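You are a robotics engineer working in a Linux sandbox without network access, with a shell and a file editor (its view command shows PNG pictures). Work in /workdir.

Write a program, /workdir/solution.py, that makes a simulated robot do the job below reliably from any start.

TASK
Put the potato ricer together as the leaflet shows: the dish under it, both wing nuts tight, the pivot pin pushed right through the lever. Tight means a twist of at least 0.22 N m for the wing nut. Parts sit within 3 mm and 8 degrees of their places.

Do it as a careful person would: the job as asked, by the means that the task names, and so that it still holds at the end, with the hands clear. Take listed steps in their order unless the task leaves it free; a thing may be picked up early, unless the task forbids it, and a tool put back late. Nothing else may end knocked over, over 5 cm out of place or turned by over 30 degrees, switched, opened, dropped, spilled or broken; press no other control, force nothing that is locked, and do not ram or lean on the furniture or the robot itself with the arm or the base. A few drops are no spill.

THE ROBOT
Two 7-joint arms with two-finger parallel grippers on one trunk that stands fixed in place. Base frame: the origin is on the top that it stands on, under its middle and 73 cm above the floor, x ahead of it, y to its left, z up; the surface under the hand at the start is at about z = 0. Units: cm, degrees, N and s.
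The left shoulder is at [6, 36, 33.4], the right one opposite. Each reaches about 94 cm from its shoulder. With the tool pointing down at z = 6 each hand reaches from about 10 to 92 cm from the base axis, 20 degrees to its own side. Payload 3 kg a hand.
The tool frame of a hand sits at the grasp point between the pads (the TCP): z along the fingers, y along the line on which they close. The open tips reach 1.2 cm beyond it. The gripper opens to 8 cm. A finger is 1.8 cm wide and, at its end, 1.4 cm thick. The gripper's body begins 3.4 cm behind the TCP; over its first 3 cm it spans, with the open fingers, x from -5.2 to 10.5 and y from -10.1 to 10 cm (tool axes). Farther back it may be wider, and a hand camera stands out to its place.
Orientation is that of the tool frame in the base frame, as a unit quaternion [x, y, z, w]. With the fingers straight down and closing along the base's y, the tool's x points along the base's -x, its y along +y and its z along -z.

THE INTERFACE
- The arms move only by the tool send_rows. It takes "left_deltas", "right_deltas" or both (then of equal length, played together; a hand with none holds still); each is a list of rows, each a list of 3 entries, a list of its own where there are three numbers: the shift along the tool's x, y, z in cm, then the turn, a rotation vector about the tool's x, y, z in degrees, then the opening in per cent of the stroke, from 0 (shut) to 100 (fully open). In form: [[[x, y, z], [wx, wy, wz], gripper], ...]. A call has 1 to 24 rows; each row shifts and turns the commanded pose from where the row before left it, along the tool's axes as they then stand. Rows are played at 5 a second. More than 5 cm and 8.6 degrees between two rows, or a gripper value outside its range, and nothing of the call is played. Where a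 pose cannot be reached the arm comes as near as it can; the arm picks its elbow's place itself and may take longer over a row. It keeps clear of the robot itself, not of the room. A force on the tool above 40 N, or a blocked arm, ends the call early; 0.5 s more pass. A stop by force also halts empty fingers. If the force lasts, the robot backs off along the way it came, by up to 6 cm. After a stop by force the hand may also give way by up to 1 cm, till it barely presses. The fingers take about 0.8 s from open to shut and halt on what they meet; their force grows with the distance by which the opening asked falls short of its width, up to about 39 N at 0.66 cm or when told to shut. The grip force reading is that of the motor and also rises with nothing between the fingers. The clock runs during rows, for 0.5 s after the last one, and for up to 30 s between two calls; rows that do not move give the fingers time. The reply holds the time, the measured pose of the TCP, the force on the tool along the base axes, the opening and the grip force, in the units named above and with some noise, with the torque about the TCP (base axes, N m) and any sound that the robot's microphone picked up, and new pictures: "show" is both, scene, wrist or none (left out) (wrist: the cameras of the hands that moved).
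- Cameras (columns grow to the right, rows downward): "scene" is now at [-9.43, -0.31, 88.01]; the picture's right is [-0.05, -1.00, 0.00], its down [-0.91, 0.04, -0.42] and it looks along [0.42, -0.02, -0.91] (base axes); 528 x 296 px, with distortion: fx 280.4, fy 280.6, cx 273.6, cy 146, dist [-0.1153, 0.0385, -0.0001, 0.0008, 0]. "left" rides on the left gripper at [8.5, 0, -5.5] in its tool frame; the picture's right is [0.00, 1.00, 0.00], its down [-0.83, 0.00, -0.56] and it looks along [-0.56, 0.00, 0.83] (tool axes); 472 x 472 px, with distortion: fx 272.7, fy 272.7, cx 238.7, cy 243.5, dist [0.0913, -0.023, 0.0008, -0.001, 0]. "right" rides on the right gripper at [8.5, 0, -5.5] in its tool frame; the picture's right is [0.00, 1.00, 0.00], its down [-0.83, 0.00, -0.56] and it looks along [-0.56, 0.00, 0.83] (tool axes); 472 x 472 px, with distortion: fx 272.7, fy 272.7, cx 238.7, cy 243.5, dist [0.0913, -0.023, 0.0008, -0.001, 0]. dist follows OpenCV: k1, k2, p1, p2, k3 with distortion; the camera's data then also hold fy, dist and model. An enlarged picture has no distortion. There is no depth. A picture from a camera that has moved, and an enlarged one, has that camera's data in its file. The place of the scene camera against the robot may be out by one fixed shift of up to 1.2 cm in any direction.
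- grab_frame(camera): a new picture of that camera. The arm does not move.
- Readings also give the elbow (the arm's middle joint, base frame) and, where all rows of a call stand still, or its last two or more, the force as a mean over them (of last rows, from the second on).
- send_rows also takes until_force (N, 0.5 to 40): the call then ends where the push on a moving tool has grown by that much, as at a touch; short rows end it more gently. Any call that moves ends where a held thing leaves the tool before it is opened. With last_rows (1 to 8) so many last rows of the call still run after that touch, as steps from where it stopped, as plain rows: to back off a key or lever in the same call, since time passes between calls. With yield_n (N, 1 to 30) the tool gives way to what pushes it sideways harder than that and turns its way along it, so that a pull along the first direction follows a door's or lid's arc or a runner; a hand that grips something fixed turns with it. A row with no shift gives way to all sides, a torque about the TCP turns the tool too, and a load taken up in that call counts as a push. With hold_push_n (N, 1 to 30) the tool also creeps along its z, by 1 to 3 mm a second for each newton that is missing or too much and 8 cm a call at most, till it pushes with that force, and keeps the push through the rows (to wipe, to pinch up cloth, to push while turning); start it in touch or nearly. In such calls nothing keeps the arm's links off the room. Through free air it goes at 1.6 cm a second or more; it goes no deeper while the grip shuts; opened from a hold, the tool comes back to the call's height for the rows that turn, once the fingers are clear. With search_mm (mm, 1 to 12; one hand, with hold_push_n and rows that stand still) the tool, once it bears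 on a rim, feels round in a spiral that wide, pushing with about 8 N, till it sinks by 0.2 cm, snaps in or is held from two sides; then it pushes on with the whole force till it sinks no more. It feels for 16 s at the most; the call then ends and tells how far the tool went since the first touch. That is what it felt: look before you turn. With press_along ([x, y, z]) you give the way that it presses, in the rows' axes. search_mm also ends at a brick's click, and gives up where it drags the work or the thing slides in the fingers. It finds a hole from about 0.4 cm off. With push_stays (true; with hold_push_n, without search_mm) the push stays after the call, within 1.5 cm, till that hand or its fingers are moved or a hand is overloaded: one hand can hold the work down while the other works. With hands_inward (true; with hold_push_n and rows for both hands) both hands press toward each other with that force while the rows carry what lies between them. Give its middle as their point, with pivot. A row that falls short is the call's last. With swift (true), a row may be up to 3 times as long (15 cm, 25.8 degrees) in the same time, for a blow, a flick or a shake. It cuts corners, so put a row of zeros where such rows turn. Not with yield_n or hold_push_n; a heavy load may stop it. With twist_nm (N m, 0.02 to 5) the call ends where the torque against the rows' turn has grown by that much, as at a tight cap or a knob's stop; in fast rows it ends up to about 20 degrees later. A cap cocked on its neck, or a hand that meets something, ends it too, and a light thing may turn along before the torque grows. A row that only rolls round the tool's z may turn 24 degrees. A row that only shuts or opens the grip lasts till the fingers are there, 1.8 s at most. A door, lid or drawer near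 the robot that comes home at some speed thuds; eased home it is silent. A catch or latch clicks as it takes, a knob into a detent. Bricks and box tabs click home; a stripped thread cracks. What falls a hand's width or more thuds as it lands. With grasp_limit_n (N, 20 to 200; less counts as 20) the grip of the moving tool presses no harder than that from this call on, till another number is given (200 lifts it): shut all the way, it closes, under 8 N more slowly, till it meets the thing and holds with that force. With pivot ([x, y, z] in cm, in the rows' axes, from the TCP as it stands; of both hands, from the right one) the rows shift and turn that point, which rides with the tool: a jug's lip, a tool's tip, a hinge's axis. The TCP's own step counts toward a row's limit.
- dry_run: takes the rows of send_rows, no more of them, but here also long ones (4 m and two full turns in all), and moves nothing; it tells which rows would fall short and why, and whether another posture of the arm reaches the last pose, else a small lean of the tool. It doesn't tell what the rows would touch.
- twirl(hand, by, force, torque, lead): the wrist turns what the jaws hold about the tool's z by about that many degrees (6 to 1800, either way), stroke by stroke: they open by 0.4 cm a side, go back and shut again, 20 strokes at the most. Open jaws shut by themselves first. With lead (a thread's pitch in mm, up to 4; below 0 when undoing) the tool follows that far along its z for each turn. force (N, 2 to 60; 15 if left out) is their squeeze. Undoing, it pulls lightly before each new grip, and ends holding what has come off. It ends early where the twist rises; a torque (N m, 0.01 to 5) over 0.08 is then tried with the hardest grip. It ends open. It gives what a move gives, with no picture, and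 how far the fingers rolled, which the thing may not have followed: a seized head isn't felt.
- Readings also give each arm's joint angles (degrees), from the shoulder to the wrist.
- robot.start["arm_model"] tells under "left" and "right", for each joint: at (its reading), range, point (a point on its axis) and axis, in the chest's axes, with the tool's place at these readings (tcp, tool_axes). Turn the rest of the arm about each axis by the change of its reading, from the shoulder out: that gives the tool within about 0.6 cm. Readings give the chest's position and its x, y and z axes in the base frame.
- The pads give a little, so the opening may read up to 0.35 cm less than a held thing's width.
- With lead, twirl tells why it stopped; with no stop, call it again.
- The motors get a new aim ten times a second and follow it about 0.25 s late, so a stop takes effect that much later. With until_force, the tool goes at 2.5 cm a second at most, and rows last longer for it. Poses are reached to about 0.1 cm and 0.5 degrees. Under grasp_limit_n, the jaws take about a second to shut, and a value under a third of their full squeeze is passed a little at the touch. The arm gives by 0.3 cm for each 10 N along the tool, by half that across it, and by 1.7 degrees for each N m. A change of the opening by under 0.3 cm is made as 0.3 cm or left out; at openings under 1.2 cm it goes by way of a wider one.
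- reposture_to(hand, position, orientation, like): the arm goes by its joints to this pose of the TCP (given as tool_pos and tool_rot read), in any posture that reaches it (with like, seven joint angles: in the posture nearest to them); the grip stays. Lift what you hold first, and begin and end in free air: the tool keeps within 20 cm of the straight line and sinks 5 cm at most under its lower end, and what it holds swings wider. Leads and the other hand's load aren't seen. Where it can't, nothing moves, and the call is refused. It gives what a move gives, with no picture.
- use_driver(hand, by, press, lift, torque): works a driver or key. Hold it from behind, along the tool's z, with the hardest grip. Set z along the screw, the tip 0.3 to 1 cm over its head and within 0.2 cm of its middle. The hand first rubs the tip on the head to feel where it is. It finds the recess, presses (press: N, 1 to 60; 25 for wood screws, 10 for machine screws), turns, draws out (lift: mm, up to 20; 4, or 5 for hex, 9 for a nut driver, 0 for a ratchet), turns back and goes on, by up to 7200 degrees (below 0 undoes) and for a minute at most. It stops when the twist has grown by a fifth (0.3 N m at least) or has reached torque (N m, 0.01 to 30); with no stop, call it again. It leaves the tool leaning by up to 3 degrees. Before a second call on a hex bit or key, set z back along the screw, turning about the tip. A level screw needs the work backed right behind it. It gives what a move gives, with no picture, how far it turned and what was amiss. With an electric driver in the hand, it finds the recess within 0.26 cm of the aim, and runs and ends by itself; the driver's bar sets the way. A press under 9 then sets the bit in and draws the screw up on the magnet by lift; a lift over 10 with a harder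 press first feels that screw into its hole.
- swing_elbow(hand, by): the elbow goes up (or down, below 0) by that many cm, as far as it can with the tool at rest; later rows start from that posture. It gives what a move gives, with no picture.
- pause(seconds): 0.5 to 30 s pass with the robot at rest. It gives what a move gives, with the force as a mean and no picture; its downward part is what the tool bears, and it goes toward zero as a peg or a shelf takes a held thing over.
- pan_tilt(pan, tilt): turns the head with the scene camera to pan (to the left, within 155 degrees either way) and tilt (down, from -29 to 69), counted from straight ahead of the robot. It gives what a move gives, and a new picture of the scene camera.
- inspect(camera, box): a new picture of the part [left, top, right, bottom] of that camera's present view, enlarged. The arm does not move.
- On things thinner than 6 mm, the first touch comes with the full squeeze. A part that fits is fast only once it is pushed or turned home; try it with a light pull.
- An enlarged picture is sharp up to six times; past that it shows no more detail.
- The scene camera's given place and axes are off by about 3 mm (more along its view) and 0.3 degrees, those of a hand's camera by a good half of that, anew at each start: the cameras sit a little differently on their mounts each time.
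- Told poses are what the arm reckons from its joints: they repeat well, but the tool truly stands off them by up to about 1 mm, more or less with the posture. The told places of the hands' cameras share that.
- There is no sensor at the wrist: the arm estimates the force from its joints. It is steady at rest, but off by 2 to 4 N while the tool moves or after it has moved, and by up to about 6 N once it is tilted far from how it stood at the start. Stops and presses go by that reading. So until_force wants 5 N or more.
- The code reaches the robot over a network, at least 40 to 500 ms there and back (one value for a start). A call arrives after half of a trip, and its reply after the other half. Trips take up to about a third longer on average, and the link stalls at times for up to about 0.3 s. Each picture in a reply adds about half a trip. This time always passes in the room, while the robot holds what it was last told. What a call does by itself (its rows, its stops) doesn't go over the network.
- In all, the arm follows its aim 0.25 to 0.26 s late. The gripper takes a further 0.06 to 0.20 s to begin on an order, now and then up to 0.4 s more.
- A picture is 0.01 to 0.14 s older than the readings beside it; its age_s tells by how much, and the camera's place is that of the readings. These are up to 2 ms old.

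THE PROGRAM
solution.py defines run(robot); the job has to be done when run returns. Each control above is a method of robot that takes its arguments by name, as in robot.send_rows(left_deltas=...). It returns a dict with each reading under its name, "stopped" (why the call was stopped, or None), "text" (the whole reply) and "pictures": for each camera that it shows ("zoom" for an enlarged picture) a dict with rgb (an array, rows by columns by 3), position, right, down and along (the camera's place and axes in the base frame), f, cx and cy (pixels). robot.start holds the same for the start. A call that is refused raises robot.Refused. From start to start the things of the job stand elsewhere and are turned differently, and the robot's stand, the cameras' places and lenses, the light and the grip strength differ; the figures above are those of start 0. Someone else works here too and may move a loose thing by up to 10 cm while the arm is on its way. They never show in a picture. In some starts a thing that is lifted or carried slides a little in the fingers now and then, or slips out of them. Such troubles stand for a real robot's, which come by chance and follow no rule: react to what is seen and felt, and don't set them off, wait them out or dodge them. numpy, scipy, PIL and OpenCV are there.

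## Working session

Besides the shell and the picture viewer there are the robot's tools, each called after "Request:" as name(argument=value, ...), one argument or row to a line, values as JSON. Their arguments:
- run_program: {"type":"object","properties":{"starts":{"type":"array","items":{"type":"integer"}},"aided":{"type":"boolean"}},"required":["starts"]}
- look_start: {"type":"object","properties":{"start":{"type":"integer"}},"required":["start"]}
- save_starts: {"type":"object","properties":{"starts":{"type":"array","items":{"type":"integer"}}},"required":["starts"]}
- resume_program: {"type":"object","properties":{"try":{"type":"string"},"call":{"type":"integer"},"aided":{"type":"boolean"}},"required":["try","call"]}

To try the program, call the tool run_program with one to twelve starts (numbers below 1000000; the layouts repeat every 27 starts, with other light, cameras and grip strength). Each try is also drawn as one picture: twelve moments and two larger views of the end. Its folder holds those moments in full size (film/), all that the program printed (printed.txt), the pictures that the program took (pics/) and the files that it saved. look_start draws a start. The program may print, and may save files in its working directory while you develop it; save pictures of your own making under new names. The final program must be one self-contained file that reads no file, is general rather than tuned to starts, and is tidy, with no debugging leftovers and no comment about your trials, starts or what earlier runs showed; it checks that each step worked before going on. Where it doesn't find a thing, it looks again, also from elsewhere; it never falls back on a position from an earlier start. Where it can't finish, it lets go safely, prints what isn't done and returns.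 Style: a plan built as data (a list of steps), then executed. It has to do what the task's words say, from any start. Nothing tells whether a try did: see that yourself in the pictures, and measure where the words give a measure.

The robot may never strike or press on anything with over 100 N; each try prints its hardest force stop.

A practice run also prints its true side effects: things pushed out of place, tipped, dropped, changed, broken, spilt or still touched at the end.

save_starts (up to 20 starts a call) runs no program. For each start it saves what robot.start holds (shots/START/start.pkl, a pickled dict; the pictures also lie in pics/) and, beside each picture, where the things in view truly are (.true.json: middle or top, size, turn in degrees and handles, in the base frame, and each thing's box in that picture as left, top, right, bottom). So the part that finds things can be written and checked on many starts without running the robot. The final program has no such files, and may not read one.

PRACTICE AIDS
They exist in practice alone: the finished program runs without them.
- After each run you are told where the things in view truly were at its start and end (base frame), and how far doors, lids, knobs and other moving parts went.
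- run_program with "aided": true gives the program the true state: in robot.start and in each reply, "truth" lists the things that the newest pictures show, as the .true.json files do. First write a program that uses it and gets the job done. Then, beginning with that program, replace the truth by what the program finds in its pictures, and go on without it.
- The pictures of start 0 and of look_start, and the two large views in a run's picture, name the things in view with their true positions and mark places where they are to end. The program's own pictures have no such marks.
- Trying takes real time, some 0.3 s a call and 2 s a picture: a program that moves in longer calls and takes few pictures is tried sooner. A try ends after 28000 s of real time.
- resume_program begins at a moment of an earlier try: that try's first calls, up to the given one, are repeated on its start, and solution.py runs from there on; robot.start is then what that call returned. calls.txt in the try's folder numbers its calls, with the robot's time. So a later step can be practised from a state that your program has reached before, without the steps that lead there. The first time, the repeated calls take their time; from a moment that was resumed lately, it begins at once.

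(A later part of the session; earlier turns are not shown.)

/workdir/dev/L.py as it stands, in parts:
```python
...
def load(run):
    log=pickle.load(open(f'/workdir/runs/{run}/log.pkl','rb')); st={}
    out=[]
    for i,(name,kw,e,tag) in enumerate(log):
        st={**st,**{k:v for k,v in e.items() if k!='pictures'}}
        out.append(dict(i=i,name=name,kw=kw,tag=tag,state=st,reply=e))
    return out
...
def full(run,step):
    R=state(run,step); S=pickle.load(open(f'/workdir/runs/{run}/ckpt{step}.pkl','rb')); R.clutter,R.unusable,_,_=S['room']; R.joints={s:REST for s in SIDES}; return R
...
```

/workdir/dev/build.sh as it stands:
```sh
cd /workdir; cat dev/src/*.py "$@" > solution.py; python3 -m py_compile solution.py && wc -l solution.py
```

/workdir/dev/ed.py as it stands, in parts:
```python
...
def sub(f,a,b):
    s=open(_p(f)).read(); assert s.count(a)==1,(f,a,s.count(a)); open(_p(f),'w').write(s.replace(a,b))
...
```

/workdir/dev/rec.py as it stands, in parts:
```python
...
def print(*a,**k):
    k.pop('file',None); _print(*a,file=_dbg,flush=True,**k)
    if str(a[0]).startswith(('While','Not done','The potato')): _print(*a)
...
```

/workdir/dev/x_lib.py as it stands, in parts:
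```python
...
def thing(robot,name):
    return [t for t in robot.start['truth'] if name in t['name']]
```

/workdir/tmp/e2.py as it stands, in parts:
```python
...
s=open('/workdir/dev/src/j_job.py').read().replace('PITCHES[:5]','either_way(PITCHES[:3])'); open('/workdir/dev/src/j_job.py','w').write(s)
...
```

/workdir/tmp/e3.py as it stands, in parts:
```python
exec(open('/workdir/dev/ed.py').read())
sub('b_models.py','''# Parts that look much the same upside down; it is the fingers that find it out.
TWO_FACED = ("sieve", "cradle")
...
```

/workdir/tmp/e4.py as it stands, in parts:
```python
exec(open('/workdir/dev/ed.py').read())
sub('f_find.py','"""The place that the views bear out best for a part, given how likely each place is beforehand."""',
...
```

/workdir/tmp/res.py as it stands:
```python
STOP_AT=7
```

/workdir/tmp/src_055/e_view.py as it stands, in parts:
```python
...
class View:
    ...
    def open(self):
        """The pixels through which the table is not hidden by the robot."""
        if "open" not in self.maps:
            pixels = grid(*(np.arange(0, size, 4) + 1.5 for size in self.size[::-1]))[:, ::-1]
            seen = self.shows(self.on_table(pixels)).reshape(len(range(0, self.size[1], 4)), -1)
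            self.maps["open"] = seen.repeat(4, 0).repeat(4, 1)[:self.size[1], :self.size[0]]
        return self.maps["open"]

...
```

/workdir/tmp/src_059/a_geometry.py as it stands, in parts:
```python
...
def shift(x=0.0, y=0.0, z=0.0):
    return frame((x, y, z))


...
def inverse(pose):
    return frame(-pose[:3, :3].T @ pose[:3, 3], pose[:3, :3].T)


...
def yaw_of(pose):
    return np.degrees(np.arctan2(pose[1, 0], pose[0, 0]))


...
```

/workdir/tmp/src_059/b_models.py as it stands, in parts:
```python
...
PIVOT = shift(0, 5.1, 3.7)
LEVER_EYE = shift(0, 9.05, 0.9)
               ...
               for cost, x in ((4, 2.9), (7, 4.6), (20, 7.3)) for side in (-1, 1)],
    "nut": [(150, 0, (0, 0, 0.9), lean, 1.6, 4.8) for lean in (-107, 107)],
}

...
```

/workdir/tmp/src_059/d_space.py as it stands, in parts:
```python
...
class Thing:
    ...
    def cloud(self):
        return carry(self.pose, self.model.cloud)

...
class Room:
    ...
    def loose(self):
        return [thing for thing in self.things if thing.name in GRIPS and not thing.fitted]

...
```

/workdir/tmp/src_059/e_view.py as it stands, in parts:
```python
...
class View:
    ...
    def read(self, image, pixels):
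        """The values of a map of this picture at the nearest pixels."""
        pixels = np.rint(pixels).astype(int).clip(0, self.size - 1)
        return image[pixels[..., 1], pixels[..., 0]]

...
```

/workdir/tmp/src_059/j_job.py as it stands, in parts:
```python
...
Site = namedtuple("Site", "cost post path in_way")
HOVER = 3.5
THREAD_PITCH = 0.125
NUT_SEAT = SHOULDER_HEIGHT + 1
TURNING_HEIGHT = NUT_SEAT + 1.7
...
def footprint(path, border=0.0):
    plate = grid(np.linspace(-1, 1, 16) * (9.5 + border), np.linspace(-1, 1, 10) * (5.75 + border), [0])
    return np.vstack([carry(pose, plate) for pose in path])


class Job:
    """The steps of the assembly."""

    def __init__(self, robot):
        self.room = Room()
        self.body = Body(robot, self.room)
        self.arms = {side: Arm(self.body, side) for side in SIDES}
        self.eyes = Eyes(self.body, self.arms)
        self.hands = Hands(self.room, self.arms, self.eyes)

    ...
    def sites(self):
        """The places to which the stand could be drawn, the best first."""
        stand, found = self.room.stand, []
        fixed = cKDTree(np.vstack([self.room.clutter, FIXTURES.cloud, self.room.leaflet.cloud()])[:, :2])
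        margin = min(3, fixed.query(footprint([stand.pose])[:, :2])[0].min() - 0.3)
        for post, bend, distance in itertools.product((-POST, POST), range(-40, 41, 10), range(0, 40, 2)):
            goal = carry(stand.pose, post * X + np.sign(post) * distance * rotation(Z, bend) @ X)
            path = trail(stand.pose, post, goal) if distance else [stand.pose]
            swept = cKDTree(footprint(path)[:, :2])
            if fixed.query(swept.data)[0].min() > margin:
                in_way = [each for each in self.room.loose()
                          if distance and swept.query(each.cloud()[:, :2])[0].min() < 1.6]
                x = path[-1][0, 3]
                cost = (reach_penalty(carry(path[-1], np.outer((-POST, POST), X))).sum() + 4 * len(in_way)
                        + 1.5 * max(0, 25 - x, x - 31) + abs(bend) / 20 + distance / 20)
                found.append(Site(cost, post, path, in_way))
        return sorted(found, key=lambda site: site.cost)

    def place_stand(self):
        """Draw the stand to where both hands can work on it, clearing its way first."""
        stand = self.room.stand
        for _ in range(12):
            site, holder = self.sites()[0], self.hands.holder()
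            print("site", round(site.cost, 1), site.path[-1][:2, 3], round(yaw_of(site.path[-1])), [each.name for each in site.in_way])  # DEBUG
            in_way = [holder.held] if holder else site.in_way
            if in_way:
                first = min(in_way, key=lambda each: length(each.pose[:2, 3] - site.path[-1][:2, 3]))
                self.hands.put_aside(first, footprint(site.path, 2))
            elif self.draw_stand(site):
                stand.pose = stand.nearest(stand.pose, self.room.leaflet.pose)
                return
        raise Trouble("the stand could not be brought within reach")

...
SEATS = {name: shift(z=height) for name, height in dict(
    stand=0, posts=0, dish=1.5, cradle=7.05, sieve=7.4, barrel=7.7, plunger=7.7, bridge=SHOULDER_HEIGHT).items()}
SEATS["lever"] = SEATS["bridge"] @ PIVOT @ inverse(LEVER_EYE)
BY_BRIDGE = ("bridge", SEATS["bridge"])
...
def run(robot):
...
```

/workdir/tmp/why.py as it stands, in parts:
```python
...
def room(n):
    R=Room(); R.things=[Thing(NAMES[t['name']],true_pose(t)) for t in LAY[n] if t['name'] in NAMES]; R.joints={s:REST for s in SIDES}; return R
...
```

```bash
cd /workdir && cat > tmp/q4.py <<'EOF'
import re,glob,os
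for d in sorted(glob.glob('runs/0[345]*')):
    if not os.path.exists(d+'/dbg.txt'): continue
    L=open(d+'/dbg.txt').read()
    if '== 17' not in L or '== 15' not in L: continue
    a=L[L.index('== 15'):L.index('== 17')]; b=L[L.index('== 17'):]
    seat=re.findall(r'seat lever \[(.*?)\]',a); lev=re.findall(r'\nlever \[(.*?)\]',a); tr=re.findall(r'lever lever \S+ err \[(.*?)\].*tilt \S+/(\d+)',a)
    low=re.findall(r'lower lever (\S+)',a); pl=re.findall(r'plan lever (\S+) \S+ (\S+)',a)
    pins=[s for s in re.findall(r'(?:lower|felt) pin (\S+)',b)]
    print(d[5:8],d[14:].ljust(5),pl[-1],'low',low[-1:],'seat',[s.split()[1] for s in seat[-1:]],'gauge',[s.split()[1] for s in lev],'tilt',[t[1] for t in tr],'pin',pins)
EOF
python3 tmp/q4.py
```

```text
031 54    ('right', '24.0') low ['-0.02'] seat ['-0.04'] gauge ['-0.11'] tilt ['0'] pin ['0.09']
031 76    ('right', '16.0') low ['0.01'] seat ['0.02'] gauge ['-0.12'] tilt ['0'] pin ['1.14', '-0.22']
032 36    ('right', '24.0') low ['-0.04'] seat ['0.04'] gauge ['-0.09'] tilt ['0'] pin ['0.03']
032 45    ('right', '0.0') low ['-0.09'] seat ['-0.27'] gauge ['-0.03'] tilt ['0'] pin ['0.11']
032 57    ('right', '0.0') low ['0.02'] seat ['-0.11'] gauge ['-0.09'] tilt ['0'] pin ['1.76', '0.02']
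032 88    ('right', '0.0') low ['0.1'] seat ['-0.03'] gauge ['-0.'] tilt ['2'] pin ['1.54', '1.46', '-0.0']
032 93    ('right', '10.0') low ['-0.07'] seat ['-0.11'] gauge ['0.'] tilt ['0'] pin ['0.01', '0.08']
035 28    ('right', '24.0') low ['0.22'] seat ['0.03'] gauge ['0.02'] tilt ['0'] pin ['0.02']
035 29    ('right', '2.0') low ['0.03'] seat ['-0.06'] gauge ['-0.01'] tilt ['0'] pin ['-0.02']
035 32    ('right', '18.0') low ['0.36'] seat ['0.04'] gauge ['-0.02'] tilt ['0'] pin ['1.17', '0.01']
035 37    ('right', '24.0') low ['0.51'] seat ['-0.46'] gauge ['-0.56', '0.01'] tilt ['0', '0'] pin ['0.05']
035 40    ('right', '2.0') low ['-0.09'] seat ['-0.07'] gauge ['-0.03'] tilt ['0'] pin ['-0.09', '2.19', '-0.51']
035 50    ('right', '0.0') low ['-0.08'] seat ['-0.1'] gauge ['-0.02'] tilt ['0'] pin ['0.73', '-0.02']
038 43    ('right', '2.0') low ['0.05'] seat ['-0.11'] gauge ['-0.'] tilt ['0'] pin ['-0.06']
038 44    ('right', '2.0') low ['-0.04'] seat ['-0.09'] gauge ['0.03'] tilt ['0'] pin ['2.36', '-0.05']
038 46    ('right', '2.0') low ['-0.02'] seat ['-0.04'] gauge ['-0.02'] tilt ['0'] pin ['0.06']
038 47    ('left', '10.0') low ['-0.05'] seat ['-0.01'] gauge ['0.02'] tilt ['0'] pin ['0.29']
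038 51    ('left', '2.0') low ['0.09'] seat ['-0.08'] gauge ['-0.01'] tilt ['0'] pin ['2.4', '-0.05']
041 58    ('right', '0.0') low ['0.62'] seat ['-0.33'] gauge ['-0.45', '0.25'] tilt ['0', '0'] pin ['0.11']
041 60    ('right', '2.0') low ['-0.01'] seat ['-0.05'] gauge ['0.01'] tilt ['0'] pin ['0.05']
041 62    ('right', '2.0') low ['0.08'] seat ['-0.06'] gauge ['-0.07'] tilt ['0'] pin ['1.32', '0.04']
041 69    ('right', '0.0') low ['0.05'] seat ['0.01'] gauge ['0.'] tilt ['0'] pin ['0.16']
041 70    ('right', '24.0') low ['0.03'] seat ['0.02'] gauge ['-0.01'] tilt ['0'] pin ['2.45', '0.12']
041 80    ('right', '2.0') low ['-0.1'] seat ['-0.06'] gauge ['-0.'] tilt ['0'] pin ['-0.04']
041 92    ('left', '2.0') low ['-0.06'] seat ['-0.03'] gauge ['-0.05'] tilt ['0'] pin ['-0.09', '0.06', '-0.1', '2.51', '0.18']
046 100   ('right', '2.0') low ['0.03'] seat ['-0.06'] gauge ['-0.01'] tilt ['0'] pin ['0.14']
046 101   ('left', '10.0') low ['-0.03'] seat ['-0.05'] gauge ['0.02'] tilt ['0'] pin ['0.22']
046 102   ('right', '2.0') low ['0.06'] seat ['-0.15'] gauge ['-0.11'] tilt ['0'] pin ['0.05']
046 103   ('right', '18.0') low ['0.02'] seat ['0.03'] gauge ['-0.04'] tilt ['0'] pin ['1.32', '-0.19']
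046 104   ('right', '0.0') low ['0.23'] seat ['-0.07'] gauge ['-0.'] tilt ['0'] pin ['0.03']
046 105   ('left', '2.0') low ['-0.11'] seat ['-0.'] gauge ['-0.06'] tilt ['0'] pin ['0.04']
046 106   ('right', '2.0') low ['0.22'] seat ['-0.05'] gauge ['0.01'] tilt ['0'] pin ['0.16']
046 107   ('right', '2.0') low ['0.12'] seat ['-0.06'] gauge ['0.01'] tilt ['0'] pin ['-0.03']
046 108   ('right', '24.0') low ['0.49'] seat ['0.35'] gauge ['0.14'] tilt ['2'] pin ['1.66', '1.47', '1.69', '0.67']
046 109   ('right', '24.0') low ['0.06'] seat ['-0.01'] gauge ['-0.01'] tilt ['0'] pin ['-0.03']
058 1014  ('left', '2.0') low ['0.35'] seat ['-0.01'] gauge ['-0.15', '0.16'] tilt ['0', '0'] pin ['0.1', '0.0']
058 1018  ('right', '2.0') low ['0.15'] seat ['0.07'] gauge ['0.14'] tilt ['2'] pin ['1.69', '1.35', '2.07', '1.17', '1.44', '1.38', '-0.17', '1.44', '-0.23']
059 1008  ('right', '2.0') low ['0.01'] seat ['0.17'] gauge ['0.12'] tilt ['2'] pin ['1.46', '1.35', '1.55', '1.52', '2.11', '1.36', '0.02', '1.65', '1.13', '1.91', '-0.47']
059 1010  ('right', '0.0') low ['0.09'] seat ['-0.'] gauge ['-0.17', '0.23', '-0.04'] tilt ['2', '3', '0'] pin ['0.17']
059 1011  ('left', '2.0') low ['-0.0'] seat ['-0.07'] gauge ['-0.05'] tilt ['0'] pin ['-0.09', '2.35', '-0.11']
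059 1012  ('right', '2.0') low ['0.39'] seat ['-0.06'] gauge ['0.03'] tilt ['0'] pin ['0.05', '0.01', '-0.04']
059 1013  ('right', '10.0') low ['0.33'] seat ['-0.52'] gauge ['-0.33', '-0.05'] tilt ['0', '0'] pin ['-0.09', '0.1']
059 1016  ('right', '2.0') low ['0.16'] seat ['-0.07'] gauge ['0.1'] tilt ['2'] pin ['1.58', '1.39', '2.34', '1.47', '2.36', '1.47', '-0.08', '1.55', '0.16']
059 1017  ('right', '0.0') low ['-0.01'] seat ['-0.'] gauge ['0.04'] tilt ['0'] pin ['0.03']
059 1019  ('left', '10.0') low ['-0.01'] seat ['0.'] gauge ['0.04'] tilt ['0'] pin ['0.15']
059 1020  ('right', '2.0') low ['0.03'] seat ['-0.08'] gauge ['-0.01'] tilt ['0'] pin ['-0.05']
```

```bash
cd /workdir && cat > tmp/q5.py <<'EOF'
exec(open('/workdir/dev/L.py').read())
for run,a,b in(('059_start1011',109,117),('059_start1017',84,91)):
    log=load(run)
    for c in log[a:b]:
        kw=c['kw']; s=c['state']; side='right' if run.endswith('11') else 'left'
        print(c['i'],c['name'],{k:(len(v) if k.endswith('deltas') else v) for k,v in kw.items() if k in('left_deltas','right_deltas','until_force')},s[side+'_tool_pos'],s[side+'_wrist_force'],s[side+'_moment'],s[side+'_gripper_width'],(c['reply'].get('stopped') or '')[:400])
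        for t in c['reply'].get('truth') or []:
            if t['name']=='ricer stand': print('     ',t['centre'],t['yaw'],t['tilt'])
EOF
python3 tmp/q5.py; grep -h "hardest" runs/05[689]*/*.txt | sort | uniq -c | head; grep -c "passed its limit" runs/0[345]*/dbg.txt | grep -v ":0"; grep -h -B3 "passed its limit" runs/0[34]*/dbg.txt | cut -c1-140 | head -60
```

```text
109 send_rows {'right_deltas': 1} [21.76, 26.44, 24.65] [1.3, -0.8, -0.7] [0.06, 0.26, 0.08] 3.49 
      [23.0, 33.4, 9.2] -102.0 0
110 send_rows {'right_deltas': 15, 'until_force': 10} [21.65, 26.49, 17.53] [1.2, -0.8, 0.0] [0.08, 0.36, 0.17] 3.49 
      [23.0, 33.4, 9.2] -102.0 0
111 send_rows {'right_deltas': 1} [21.65, 26.53, 17.54] [1.4, 2.0, 0.3] [0.04, 0.27, 0.23] 0.74 
      [23.0, 33.4, 9.2] -102.0 0
112 send_rows {'right_deltas': 24} [24.82, 4.81, 18.47] [0.6, 0.9, -18.4] [-0.56, 0.38, 0.01] 0.8 
      [24.3, 11.3, 9.6] -86.0 3
113 send_rows {'right_deltas': 13} [26.52, -6.6, 18.77] [-1.5, -0.6, -10.4] [-0.41, 0.11, 0.02] 0.74 stopped in row 13 (right hand): the force on the tool passed its limit at 40 N (the readings are from after the stop); the commanded pose is now the measured one
      [25.7, 0.2, 9.4] -84.0 1
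114 send_rows {'right_deltas': 4, 'until_force': 14.0} [26.56, -6.68, 18.9] [2.2, -1.5, -9.5] [-0.17, 0.17, -0.04] 0.74 stopped in row 3 (right hand): the force on the tool changed by as much as was asked; the commanded pose now lies on the row's line, as far along as the tool got
      [25.7, 0.1, 9.4] -84.0 1
115 send_rows {'right_deltas': 1} [26.55, -6.67, 19.05] [-1.1, -0.6, 0.3] [-0.01, 0.01, 0.03] 3.55 
      [25.7, -0.1, 9.2] -84.0 0
116 send_rows {'right_deltas': 3} [26.49, -6.61, 24.25] [1.0, -0.3, 0.6] [0.18, 0.19, 0.2] 3.55 
      [25.7, -0.1, 9.2] -84.0 0
84 send_rows {'left_deltas': 1} [20.15, -11.9, 24.62] [0.1, 0.5, -0.3] [0.35, -0.13, 0.12] 3.52 
      [22.9, -18.3, 9.2] -67.0 0
85 send_rows {'left_deltas': 15, 'until_force': 10} [20.29, -11.81, 17.63] [1.4, 0.8, 1.7] [0.04, 0.05, 0.07] 3.52 
      [22.9, -18.3, 9.2] -67.0 0
86 send_rows {'left_deltas': 1} [20.32, -11.85, 17.54] [2.0, -1.7, 1.0] [0.08, 0.07, 0.12] 0.75 
      [22.9, -18.3, 9.2] -67.0 0
87 send_rows {'left_deltas': 23} [26.17, 7.05, 18.92] [0.2, -7.5, -11.6] [0.18, 0.16, 0.08] 0.75 
      [24.4, 0.3, 9.2] -103.0 0
88 send_rows {'left_deltas': 5, 'until_force': 14.0} [26.19, 7.17, 19.22] [0.1, -1.4, -10.7] [0.02, 0.07, 0.22] 0.73 stopped in row 3 (left hand): the force on the tool changed by as much as was asked; the commanded pose now lies on the row's line, as far along as the tool got
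      [24.4, 0.4, 9.2] -103.0 0
89 send_rows {'left_deltas': 1} [26.31, 7.18, 19.69] [1.3, 0.6, 0.9] [0.19, 0.16, 0.17] 1.08 stopped in row 1 (left hand): the force on the tool passed its limit at 40 N (the readings are from after the stop); the commanded pose is now the measured one
      [24.4, 0.4, 9.2] -103.0 0
90 send_rows {'left_deltas': 3} [26.34, 7.2, 24.59] [0.4, 1.1, -0.6] [0.02, 0.04, 0.0] 3.5 
      [24.4, 0.4, 9.2] -103.0 0
runs/032_start32/dbg.txt:1
runs/032_start57/dbg.txt:2
runs/035_start31/dbg.txt:1
runs/038_start51/dbg.txt:1
runs/041_start79/dbg.txt:1
runs/046_start109/dbg.txt:1
runs/054_start79/dbg.txt:1
runs/057_start1000/dbg.txt:2
runs/059_start1011/dbg.txt:1
runs/059_start1017/dbg.txt:1
== 6 slide the cradle down the posts 258.4 #163 cpu 82
plan cradle right 9.6 0.0
   located cradle 0.85 err [0.05 0.15 0.  ] yaw -0.5 tilt 0.0/0 #167 cpu 84
   #170 send_rows stopped in row 1 (right hand): the force on the tool passed its limit at 40 N (the reading 
--
plan cradle left 7.8 3.125
plan cradle right 13.4 2.0
   located cradle 0.83 err [-0.03 -0.09  0.  ] yaw -0.0 tilt 0.0/0 #65 cpu 47
   #67 send_rows stopped in row 12 (right hand): the force on the tool passed its limit at 40 N (the readin 
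--
== 6 slide the cradle down the posts 378.9 #216 cpu 125
plan cradle right 9.3 0.0
   located cradle 0.81 err [ 0.02 -0.01  0.  ] yaw -0.1 tilt 0.0/0 #220 cpu 127
   #222 send_rows stopped in row 12 (right hand): the force on the tool passed its limit at 40 N (the readin 
--
site 12.0 [26.19 13.33] 88 []
   located stand 0.79 err [-0.01  0.11  0.  ] yaw 0.3 tilt 0.0/0 #102 cpu 62
grip stand 0.75 24.0
   #106 send_rows stopped in row 16 (right hand): the force on the tool passed its limit at 40 N (the readin 
--
there lever [ 0.01 -0.05  0.08 -1.69  0.13 -0.18] 0.86 #69 cpu 46
grip lever 0.78 33.1
lower lever -0.01 [ 0.06 -0.08 -0.01] [-0.7, -1.2, 2.5] #75 cpu 46
   #76 send_rows stopped in row 1 (left hand): the force on the tool passed its limit at 40 N (the readings 
--
While trying to put the sieve in the cradle: the fingers met something on the way to the sieve.
plan sieve left 22.4 0.0
   located sieve 0.71 err [0.1  0.03 0.  ]  tilt 0.0/180 #254 cpu 142
   #256 send_rows stopped in row 11 (left hand): the force on the tool passed its limit at 40 N (the reading 
--
grip bridge 2.58 30.0
hold bridge [  0.14  -0.02   0.89   0.49 -57.97  -0.17] 0.74
   held bridge 0.74 err [-0.1  -1.86  7.49] yaw 1.2 tilt 58.2/60 #271 cpu 165
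   #274 send_rows stopped in row 6 (right hand): the force on the tool passed its limit at 40 N (the reading 
```

```bash
cd /workdir && cat > tmp/e1.py <<'EOF'
exec(open('/workdir/dev/ed.py').read())
sub('j_job','''                in_way = [each for each in self.room.loose()
                          if distance and swept.query(each.cloud()[:, :2])[0].min() < 1.6]
''','''                ahead = cKDTree(np.vstack([swept.data, footprint(path[-1:], ELBOW_ROOM)[:, :2]]))
                in_way = [each for each in self.room.loose() if ahead.query(each.cloud()[:, :2])[0].min() < 1.6]
''')
sub('j_job','''HOVER = 3.5
''','''HOVER = 3.5
ELBOW_ROOM = 2.4
''')
sub('j_job','footprint(site.path, 2))','footprint(site.path, ELBOW_ROOM))')
sub('j_job','''SEATS["lever"] = SEATS["bridge"] @ PIVOT @ inverse(LEVER_EYE)''','''# The lever is kept a little short of the stop behind its eye, on which the eye would ride up.
SEATS["lever"] = SEATS["bridge"] @ PIVOT @ shift(y=-0.1) @ inverse(LEVER_EYE)''')
sub('b_models','''    "nut": [(150, 0, (0, 0, 0.9), lean, 1.6, 4.8) for lean in (-107, 107)],
''','''    "nut": [(40 + abs(yaw), yaw, (0, 0, 1.35), 0, 1.9, 5.0) for yaw in (-45, -22, 22, 45)]
    + [(150, 0, (0, 0, 0.9), lean, 1.6, 4.8) for lean in (-107, 107)],
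    "pin": [(75, 35 * side, (0.9, -0.6 * side, 1.35), 0, 2.2, 5.0) for side in (-1, 1)],
''')
EOF
cat dev/ed.py; python3 tmp/e1.py; cat > tmp/q6.py <<'EOF'
exec(open('/workdir/dev/L.py').read())
seen={}
for d in sorted(glob.glob('runs/0[2345]*'),reverse=True):
    n=int(d.split('start')[1]) if 'start' in d else None
    if n is None or n%27 in seen or not os.path.exists(d+'/ckpt2.pkl'): continue
    try: R=full(d[5:],2)
    except Exception as e: continue
    if len(R.things)!=14: continue
    seen[n%27]=1; J=Job.__new__(Job); J.room=R; out=[]
    for ELBOW_ROOM in (0.0,2.4):
        s=J.sites()[0]; out.append('%5.1f %s %4d n%2d %s'%(s.cost,s.path[-1][:2,3].round(),yaw_of(s.path[-1]),len(s.path),[t.name for t in s.in_way]))
    print(n%27,d[5:],' | '.join(out),flush=True)
print(len(seen))
EOF
time python3 tmp/q6.py
```

```text
def _p(f): return '/workdir/dev/src/'+f+('' if f.endswith('.py') else '.py')
def sub(f,a,b):
    s=open(_p(f)).read(); assert s.count(a)==1,(f,a,s.count(a)); open(_p(f),'w').write(s.replace(a,b))
def cut(f,a,b,new):
    s=open(_p(f)).read(); i=s.index(a); j=s.index(b,i+1) if b else len(s); open(_p(f),'w').write(s[:i]+new+s[j:])
21 059_start1020  14.8 [30.  1.]   62 n15 ['dish', 'cradle', 'spacer'] |  14.9 [26.  1.]   70 n14 ['dish', 'cradle', 'spacer']
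20 059_start1019  18.3 [28. -1.]  100 n20 ['bridge', 'lever', 'pin', 'plunger'] |  18.3 [28. -1.]  100 n20 ['bridge', 'lever', 'pin', 'plunger']
18 059_start1017   8.8 [26.  0.]   85 n12 ['dish'] |  14.1 [23. -3.]   94 n10 ['dish']
17 059_start1016  15.3 [30.  0.]   61 n14 ['dish', 'cradle', 'nut'] |  18.8 [27.  2.]   68 n15 ['dish', 'cradle', 'spacer', 'nut']
16 059_start1015   8.2 [ 29. -10.]   92 n 8 [] |  13.8 [31.  7.]   84 n18 ['cradle', 'nut']
14 059_start1013   9.6 [30.  1.]   92 n18 ['lever', 'plunger'] |  13.7 [30. -1.]   92 n19 ['bridge', 'lever', 'plunger']
13 059_start1012  11.5 [32. -2.]   68 n12 ['dish', 'cradle'] |  13.6 [30.  1.]   74 n13 ['dish', 'cradle', 'spacer']
12 059_start1011  12.2 [26. -0.]   95 n19 ['bridge', 'lever'] |  12.8 [26. -2.]   95 n20 ['bridge', 'lever']
11 059_start1010  10.8 [27.  1.]   83 n18 ['lever', 'pin'] |  13.5 [26. -3.]   83 n20 ['lever', 'pin']
9 059_start1008  10.3 [26. -4.]   82 n11 ['dish'] |  15.1 [24. -7.]   90 n 9 ['dish']
19 058_start1018   5.1 [28.  0.]   74 n12 ['cradle'] |  10.9 [28. -1.]   74 n11 ['cradle', 'sieve']
15 058_start1014  16.9 [25.  0.]   89 n19 ['bridge', 'lever', 'plunger'] |  16.9 [25.  0.]   89 n19 ['bridge', 'lever', 'plunger']
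8 057_start1007  10.9 [27.  0.]   95 n19 ['bridge', 'lever'] |  10.9 [27.  0.]   95 n19 ['bridge', 'lever']
2 057_start1001   9.3 [27.  1.]   73 n11 ['dish', 'cradle'] |  13.2 [31. -4.]   55 n10 ['cradle', 'sieve']
1 057_start1000  12.9 [32. -2.]   62 n13 ['cradle', 'sieve'] |  12.9 [32. -2.]   62 n13 ['cradle', 'sieve']
0 046_start108  11.7 [ 28. -17.]  142 n 3 [] |  13.8 [ 32. -16.]  154 n 5 ['bridge']
26 046_start107   6.8 [26.  0.]   86 n10 ['dish'] |  11.3 [30. -2.]   74 n 9 ['cradle', 'sieve']
25 046_start106  14.7 [30. -0.]   98 n19 ['bridge', 'lever', 'plunger'] |  14.7 [30. -0.]   98 n19 ['bridge', 'lever', 'plunger']
24 046_start105  15.0 [27. -0.]   92 n19 ['bridge', 'lever', 'pin'] |  15.0 [27. -0.]   92 n19 ['bridge', 'lever', 'pin']
23 046_start104  10.6 [28.  1.]   82 n18 ['cradle', 'nut'] |  11.5 [28.  3.]   82 n19 ['cradle', 'nut']
22 046_start103  10.2 [30.  1.]   75 n19 ['dish', 'cradle'] |  14.2 [30.  1.]   75 n19 ['dish', 'cradle', 'spacer']
3 043_start3  16.0 [30. -1.]   71 n19 ['dish', 'cradle', 'spacer'] |  16.0 [30. -1.]   71 n19 ['dish', 'cradle', 'spacer']
6 041_start60   6.2 [30. -0.]   79 n14 ['cradle'] |  14.2 [30. -0.]   79 n14 ['dish', 'cradle', 'spacer']
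4 041_start58  20.2 [26. 13.]   87 n12 ['bridge', 'pin'] |  20.9 [25.  1.]   85 n18 ['bridge', 'lever', 'pin', 'nut']
10 035_start37   5.4 [26. -4.]   79 n10 [] |  13.6 [30.  1.]   72 n13 ['cradle', 'sieve', 'nut']
5 035_start32   8.2 [32. -2.]   79 n13 ['cradle'] |  12.0 [34.  6.]   76 n16 ['cradle']
7 032_start88   8.2 [26. -2.]   81 n 8 ['dish'] |  10.6 [24. -4.]   86 n 7 ['dish']
27
real	1m44.870s
user	1m43.893s
sys	0m0.141s
```

```bash
cd /workdir && cat > tmp/e2.py <<'EOF'
exec(open('/workdir/dev/ed.py').read())
sub('j_job','''                ahead = cKDTree(np.vstack([swept.data, footprint(path[-1:], ELBOW_ROOM)[:, :2]]))
                in_way = [each for each in self.room.loose() if ahead.query(each.cloud()[:, :2])[0].min() < 1.6]
''','''                in_way = [each for each in self.room.loose() if is_hemmed_in(each, path[-1])
                          or distance and swept.query(each.cloud()[:, :2])[0].min() < 1.6]
''')
sub('j_job','''ELBOW_ROOM = 2.4
''','')
sub('j_job','footprint(site.path, ELBOW_ROOM))','footprint(site.path, 2))')
sub('j_job','''class Job:
''','''def is_hemmed_in(thing, pose):
    """Whether a small part would lie too near the stand, in that pose, for a hand to get at it."""
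    return thing.name in ("nut", "pin") and np.less(np.abs(inverse(pose) @ thing.pose)[:2, 3], (15, 11)).all()


class Job:
''')
EOF
python3 tmp/e2.py; sed -i 's/for ELBOW_ROOM in (0.0,2.4)/for _ in (0,)/' tmp/q6.py; time python3 tmp/q6.py; echo "RESUME=('059_start1015',11)
STOP_AT=15" > tmp/res.py; bash dev/build.sh dev/rec.py tmp/res.py; sed -n 255,262p runs/059_start1015/calls.txt | cut -c1-150
```

```text
21 059_start1020  14.8 [30.  1.]   62 n15 ['dish', 'cradle', 'spacer']
20 059_start1019  18.3 [28. -1.]  100 n20 ['bridge', 'lever', 'pin', 'plunger']
18 059_start1017   8.8 [26.  0.]   85 n12 ['dish']
17 059_start1016  15.3 [30.  0.]   61 n14 ['dish', 'cradle', 'nut']
16 059_start1015   9.4 [ 30. -13.]   89 n 7 []
14 059_start1013   9.8 [30. -3.]   92 n20 ['lever', 'plunger']
13 059_start1012  11.5 [32. -2.]   68 n12 ['dish', 'cradle']
12 059_start1011  12.2 [26. -0.]   95 n19 ['bridge', 'lever']
11 059_start1010  10.8 [27.  1.]   83 n18 ['lever', 'pin']
9 059_start1008  10.3 [26. -4.]   82 n11 ['dish']
19 058_start1018   5.1 [28.  0.]   74 n12 ['cradle']
15 058_start1014  16.9 [25.  0.]   89 n19 ['bridge', 'lever', 'plunger']
8 057_start1007  10.9 [27.  0.]   95 n19 ['bridge', 'lever']
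2 057_start1001   9.3 [27.  1.]   73 n11 ['dish', 'cradle']
1 057_start1000  12.9 [32. -2.]   62 n13 ['cradle', 'sieve']
0 046_start108  11.7 [ 28. -17.]  142 n 3 []
26 046_start107   6.8 [26.  0.]   86 n10 ['dish']
25 046_start106  14.7 [30. -0.]   98 n19 ['bridge', 'lever', 'plunger']
24 046_start105  15.0 [27. -0.]   92 n19 ['bridge', 'lever', 'pin']
23 046_start104  10.6 [28.  1.]   82 n18 ['cradle', 'nut']
22 046_start103  10.2 [30.  1.]   75 n19 ['dish', 'cradle']
3 043_start3  16.0 [30. -1.]   71 n19 ['dish', 'cradle', 'spacer']
6 041_start60   6.2 [30. -0.]   79 n14 ['cradle']
4 041_start58  20.9 [25.  1.]   85 n18 ['bridge', 'lever', 'pin', 'nut']
10 035_start37   5.9 [26.  0.]   79 n12 ['nut']
5 035_start32   8.2 [32. -2.]   79 n13 ['cradle']
7 032_start88   8.2 [26. -2.]   81 n 8 ['dish']
27
2481 solution.py
255 476.6 s inspect
256 480.6 s send_rows
257 481.9 s send_rows
258 487.0 s reposture_to
259 488.1 s send_rows
260 488.3 s inspect
261 493.3 s reposture_to
262 493.6 s inspect
real	0m50.888s
user	0m50.202s
sys	0m0.158s
```

Request:
resume_program(
  try="059_start1015",
  call=255,
  aided=true,
)

```text
start 1015: the program ran to its end; ended at 1036 s after 255 calls; force stops 0; side effects: none; picture: runs/060_start1015/film.png
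truly, at the start (base frame, cm): ricer stand middle [27.8, -23.9, 9.2], turned -71.0 degrees; mash dish middle [14.1, -4.3, 2.2], turned -116.0 degrees; spacer tube middle [19.8, 12.7, 2.8], turned -119.0 degrees; spacer tube middle [19.8, 6.5, 2.8], turned -64.0 degrees; ricer cradle middle [38.3, 7.2, 0.5], turned -94.0 degrees; ricing sieve middle [42.4, -10.2, 1.0], turned -83.0 degrees; ricer barrel middle [42.4, -27.5, 3.0], turned -91.0 degrees; ricer plunger middle [43.4, -36.9, 5.5], turned -83.0 degrees; ricer bridge middle [28.6, -45.1, 2.4], turned -90.0 degrees; ricer lever middle [26.5, -59.3, 0.9], turned -85.0 degrees; pivot pin middle [39.0, -44.5, 1.0], turned -78.0 degrees; wing nut middle [27.4, 2.4, 1.0], turned -53.0 degrees; wing nut middle [42.3, -51.4, 1.0], turned -53.0 degrees; ricer leaflet middle [58.4, -28.0, 13.3], turned -91.0 degrees; green lid knob middle [23.5, -72.5, 1.7], turned -180.0 degrees
truly, at the end (base frame, cm): ricer stand middle [28.4, -9.2, 9.2], turned -90.0 degrees; mash dish middle [28.4, -9.2, 3.7], turned -26.0 degrees; spacer tube middle [28.4, -16.1, 4.3], turned -131.0 degrees; spacer tube middle [28.4, -2.1, 4.3], turned -95.0 degrees; ricer cradle middle [28.4, -9.1, 7.5], turned -90.0 degrees; ricing sieve middle [28.4, -9.1, 8.4], turned -136.0 degrees; ricer barrel middle [28.5, -9.1, 10.7], turned -143.0 degrees; ricer plunger middle [28.4, -9.1, 13.2], turned -34.0 degrees; ricer bridge middle [28.6, -9.2, 18.2], turned -90.0 degrees; ricer lever middle [26.5, -59.3, 0.9], turned -85.0 degrees; pivot pin middle [39.0, -44.5, 1.0], turned -78.0 degrees; wing nut middle [28.4, -2.2, 17.8], turned -123.0 degrees; wing nut middle [28.3, -16.2, 17.8], turned -131.0 degrees; ricer leaflet middle [58.4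, -28.0, 13.3], turned -91.0 degrees
While trying to put on the first wing nut: found no place to put the nut down.
While trying to put on the first wing nut: no hand can get at the nut.
While trying to put on the first wing nut: the fingers met something on the way to the nut.
The potato ricer is put together.
```

```bash
cd /workdir; cut -c1-160 runs/060_start1015/dbg.txt | uniq -c | head -70
```

```text
      1 == 11 put on the first wing nut 469.6 #0 cpu 1
      1 plan nut None inf None
      1 plan nut right 111.7 93.0
      1 plan nut right 11.7 2.0
      1 plan nut right 9.6 2.0
      1 plan nut right 10.1 2.0
      1 plan nut left 10.0 2.0
      1 plan nut right 9.9 2.0
      1 plan nut right 10.3 2.0
      1 plan nut right 9.3 2.0
      1 plan nut left 10.7 2.0
      1 plan nut right 126.7 93.0
      1    located nut 0.65 err [ 0.05 -0.12  0.  ] yaw -0.4 tilt 0.0/0 #5 cpu 9
      8 plan nut None inf None
      1 While trying to put on the first wing nut: found no place to put the nut down.
      8 plan nut None inf None
      1    located nut 0.58 err [0.04 0.04 0.  ] yaw -0.8 tilt 0.0/0 #12 cpu 21
      1 While trying to put on the first wing nut: no hand can get at the nut.
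      1 plan nut None inf None
      1 plan nut left 97.4 70.0
      1 plan nut left 8.9 2.0
      1 plan nut right 11.3 2.0
      1 plan nut left 7.7 2.0
      1 plan nut left 7.4 2.0
      1 plan nut left 7.0 2.0
      1 plan nut left 9.2 2.0
      1 plan nut left 8.5 2.0
      1 plan nut left 7.5 2.0
      1 plan nut left 119.0 70.0
      1    located nut 0.62 err [ 0.05 -0.    0.  ] yaw -0.6 tilt 0.0/0 #17 cpu 33
      1    #19 send_rows stopped in row 12 (left hand): the force on the tool changed by as much as was asked; the  
      1 While trying to put on the first wing nut: the fingers met something on the way to the nut.
      1 plan nut None inf None
      1 plan nut left 113.1 70.0
      1 plan nut right 12.6 2.0
      1 plan nut right 11.3 2.0
      1 plan nut right 11.5 2.0
      1 plan nut right 13.4 2.0
      1 plan nut right 11.6 2.0
      1 plan nut left 12.7 0.0
      1 plan nut right 10.9 2.0
      1 plan nut right 12.2 2.0
      1 plan nut right 132.6 70.0
      1    located nut 0.61 err [ 0.05 -0.11  0.  ] yaw -0.4 tilt 0.0/0 #31 cpu 49
      1 plan nut right 138.8 93.0
      1    located nut 0.64 err [ 0.02 -0.12  0.  ] yaw -0.9 tilt 0.0/0 #35 cpu 50
      1 there nut [-0.04 -0.03  0.04 -0.68 -0.79  0.63] 0.64 #38 cpu 51
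      1 grip nut 1.68 37.8
      1 hold nut [-0.05  0.22 -0.07  7.69  0.54 13.31] 0.45
      1    held nut 0.45 err [ 0.23 -0.35 -0.06] yaw 10.4 tilt 0.5/1 #41 cpu 54
      1    #46 send_rows stopped in row 9 (right hand): the force on the tool changed by as much as was asked; the  
      1 lower nut -0.08 [ 0.07  0.04 -0.08] [-0.9, -0.5, 0.3] #46 cpu 54
      1 aside nut [34. 12.] 0 #48 cpu 54
      1 plan nut left 12.3 2.0
      1    located nut 0.57 err [-0.02  0.1   0.  ] yaw -0.4 tilt 0.0/0 #54 cpu 61
      1 plan nut left 11.4 2.0
      1    located nut 0.65 err [-0.02  0.11  0.  ] yaw 0.4 tilt 0.0/0 #58 cpu 63
      1 there nut [-0.02  0.    0.04 -0.13 -0.89 -0.29] 0.65 #61 cpu 63
      1 grip nut 1.78 36.7
      1 hold nut [-0.06  0.01 -0.07  0.02  1.66  0.17] 0.57
      1    held nut 0.57 err [0.02 0.12 0.17] yaw 0.2 tilt 2.1/0 #64 cpu 67
      1 hold nut [ 0.02 -0.    0.03  0.07 -2.39 -0.01] 0.61
      1    held nut 0.61 err [0.05 0.01 0.2 ] yaw 0.3 tilt 2.5/2 #67 cpu 71
      1 guide post [-0.14  0.15  0.05  0.02  0.02 -0.  ] 0.59
      1    stand stand 0.59 err [0.1 0.1 0. ] yaw 0.6 tilt 0.0/0 #68 cpu 71
      1    #70 send_rows stopped in row 7 (left hand): the force on the tool changed by as much as was asked; the c 
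      1 lower nut 0.08 [-0.04  0.01  0.08] [-0.3, -0.1, 2.7] #70 cpu 71
      1 hold nut [-0.01  0.01 -0.01  0.24  0.34  0.22] 0.66
      1    held nut 0.66 err [-0.01  0.11  0.13] yaw 0.3 tilt 0.7/0 #71 cpu 75
      1 seat nut [ 0.01 -0.01  0.01 -0.23  1.67 -0.14] 0.75
```

```bash
cd /workdir && cat dev/final.sh; bash dev/final.sh; cp solution.py tmp/solution_061.py; rm -rf tmp/src_061; cp -r dev/src tmp/src_061; grep -c "DEBUG\|dbg\|pickle" solution.py
```

```text
cd /workdir; cat dev/src/*.py | grep -v '# DEBUG$' > solution.py; python3 -m py_compile solution.py && wc -l solution.py
awk 'length>120{print FILENAME":"NR": "length": "$0}' solution.py
python3 - <<'P'
import ast,re,collections
src=open('/workdir/solution.py').read(); tree=ast.parse(src)
words=collections.Counter(re.findall(r'[A-Za-z_]\w*',src))
for n in ast.walk(tree):
    if isinstance(n,(ast.FunctionDef,ast.ClassDef)) and words[n.name]<2 and not n.name.startswith('__') and n.name!='run': print('unused def',n.name)
    if isinstance(n,ast.FunctionDef):
        st={x.id for x in ast.walk(n) if isinstance(x,ast.Name) and isinstance(x.ctx,ast.Store)}|{a.arg for a in n.args.args}
        ld={x.id for x in ast.walk(n) if isinstance(x,ast.Name) and isinstance(x.ctx,ast.Load)}
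        for v in st-ld-{'_','self'}: print('unused',v,'in',n.name)
for n in tree.body:
    if isinstance(n,ast.Assign):
        for x in ast.walk(n.targets[0]):
            if isinstance(x,ast.Name) and words[x.id]<2: print('unused const',x.id)
for a in {x.attr for x in ast.walk(tree) if isinstance(x,ast.Attribute) and isinstance(x.ctx,ast.Store)}-{x.attr for x in ast.walk(tree) if isinstance(x,ast.Attribute) and isinstance(x.ctx,ast.Load)}: print('unused attr',a)
P
grep -nE 'mark\(|note\("|DEBUG|checkpoint|truth|open\(.+\)' solution.py
2379 solution.py
unused eye in edges
0
```

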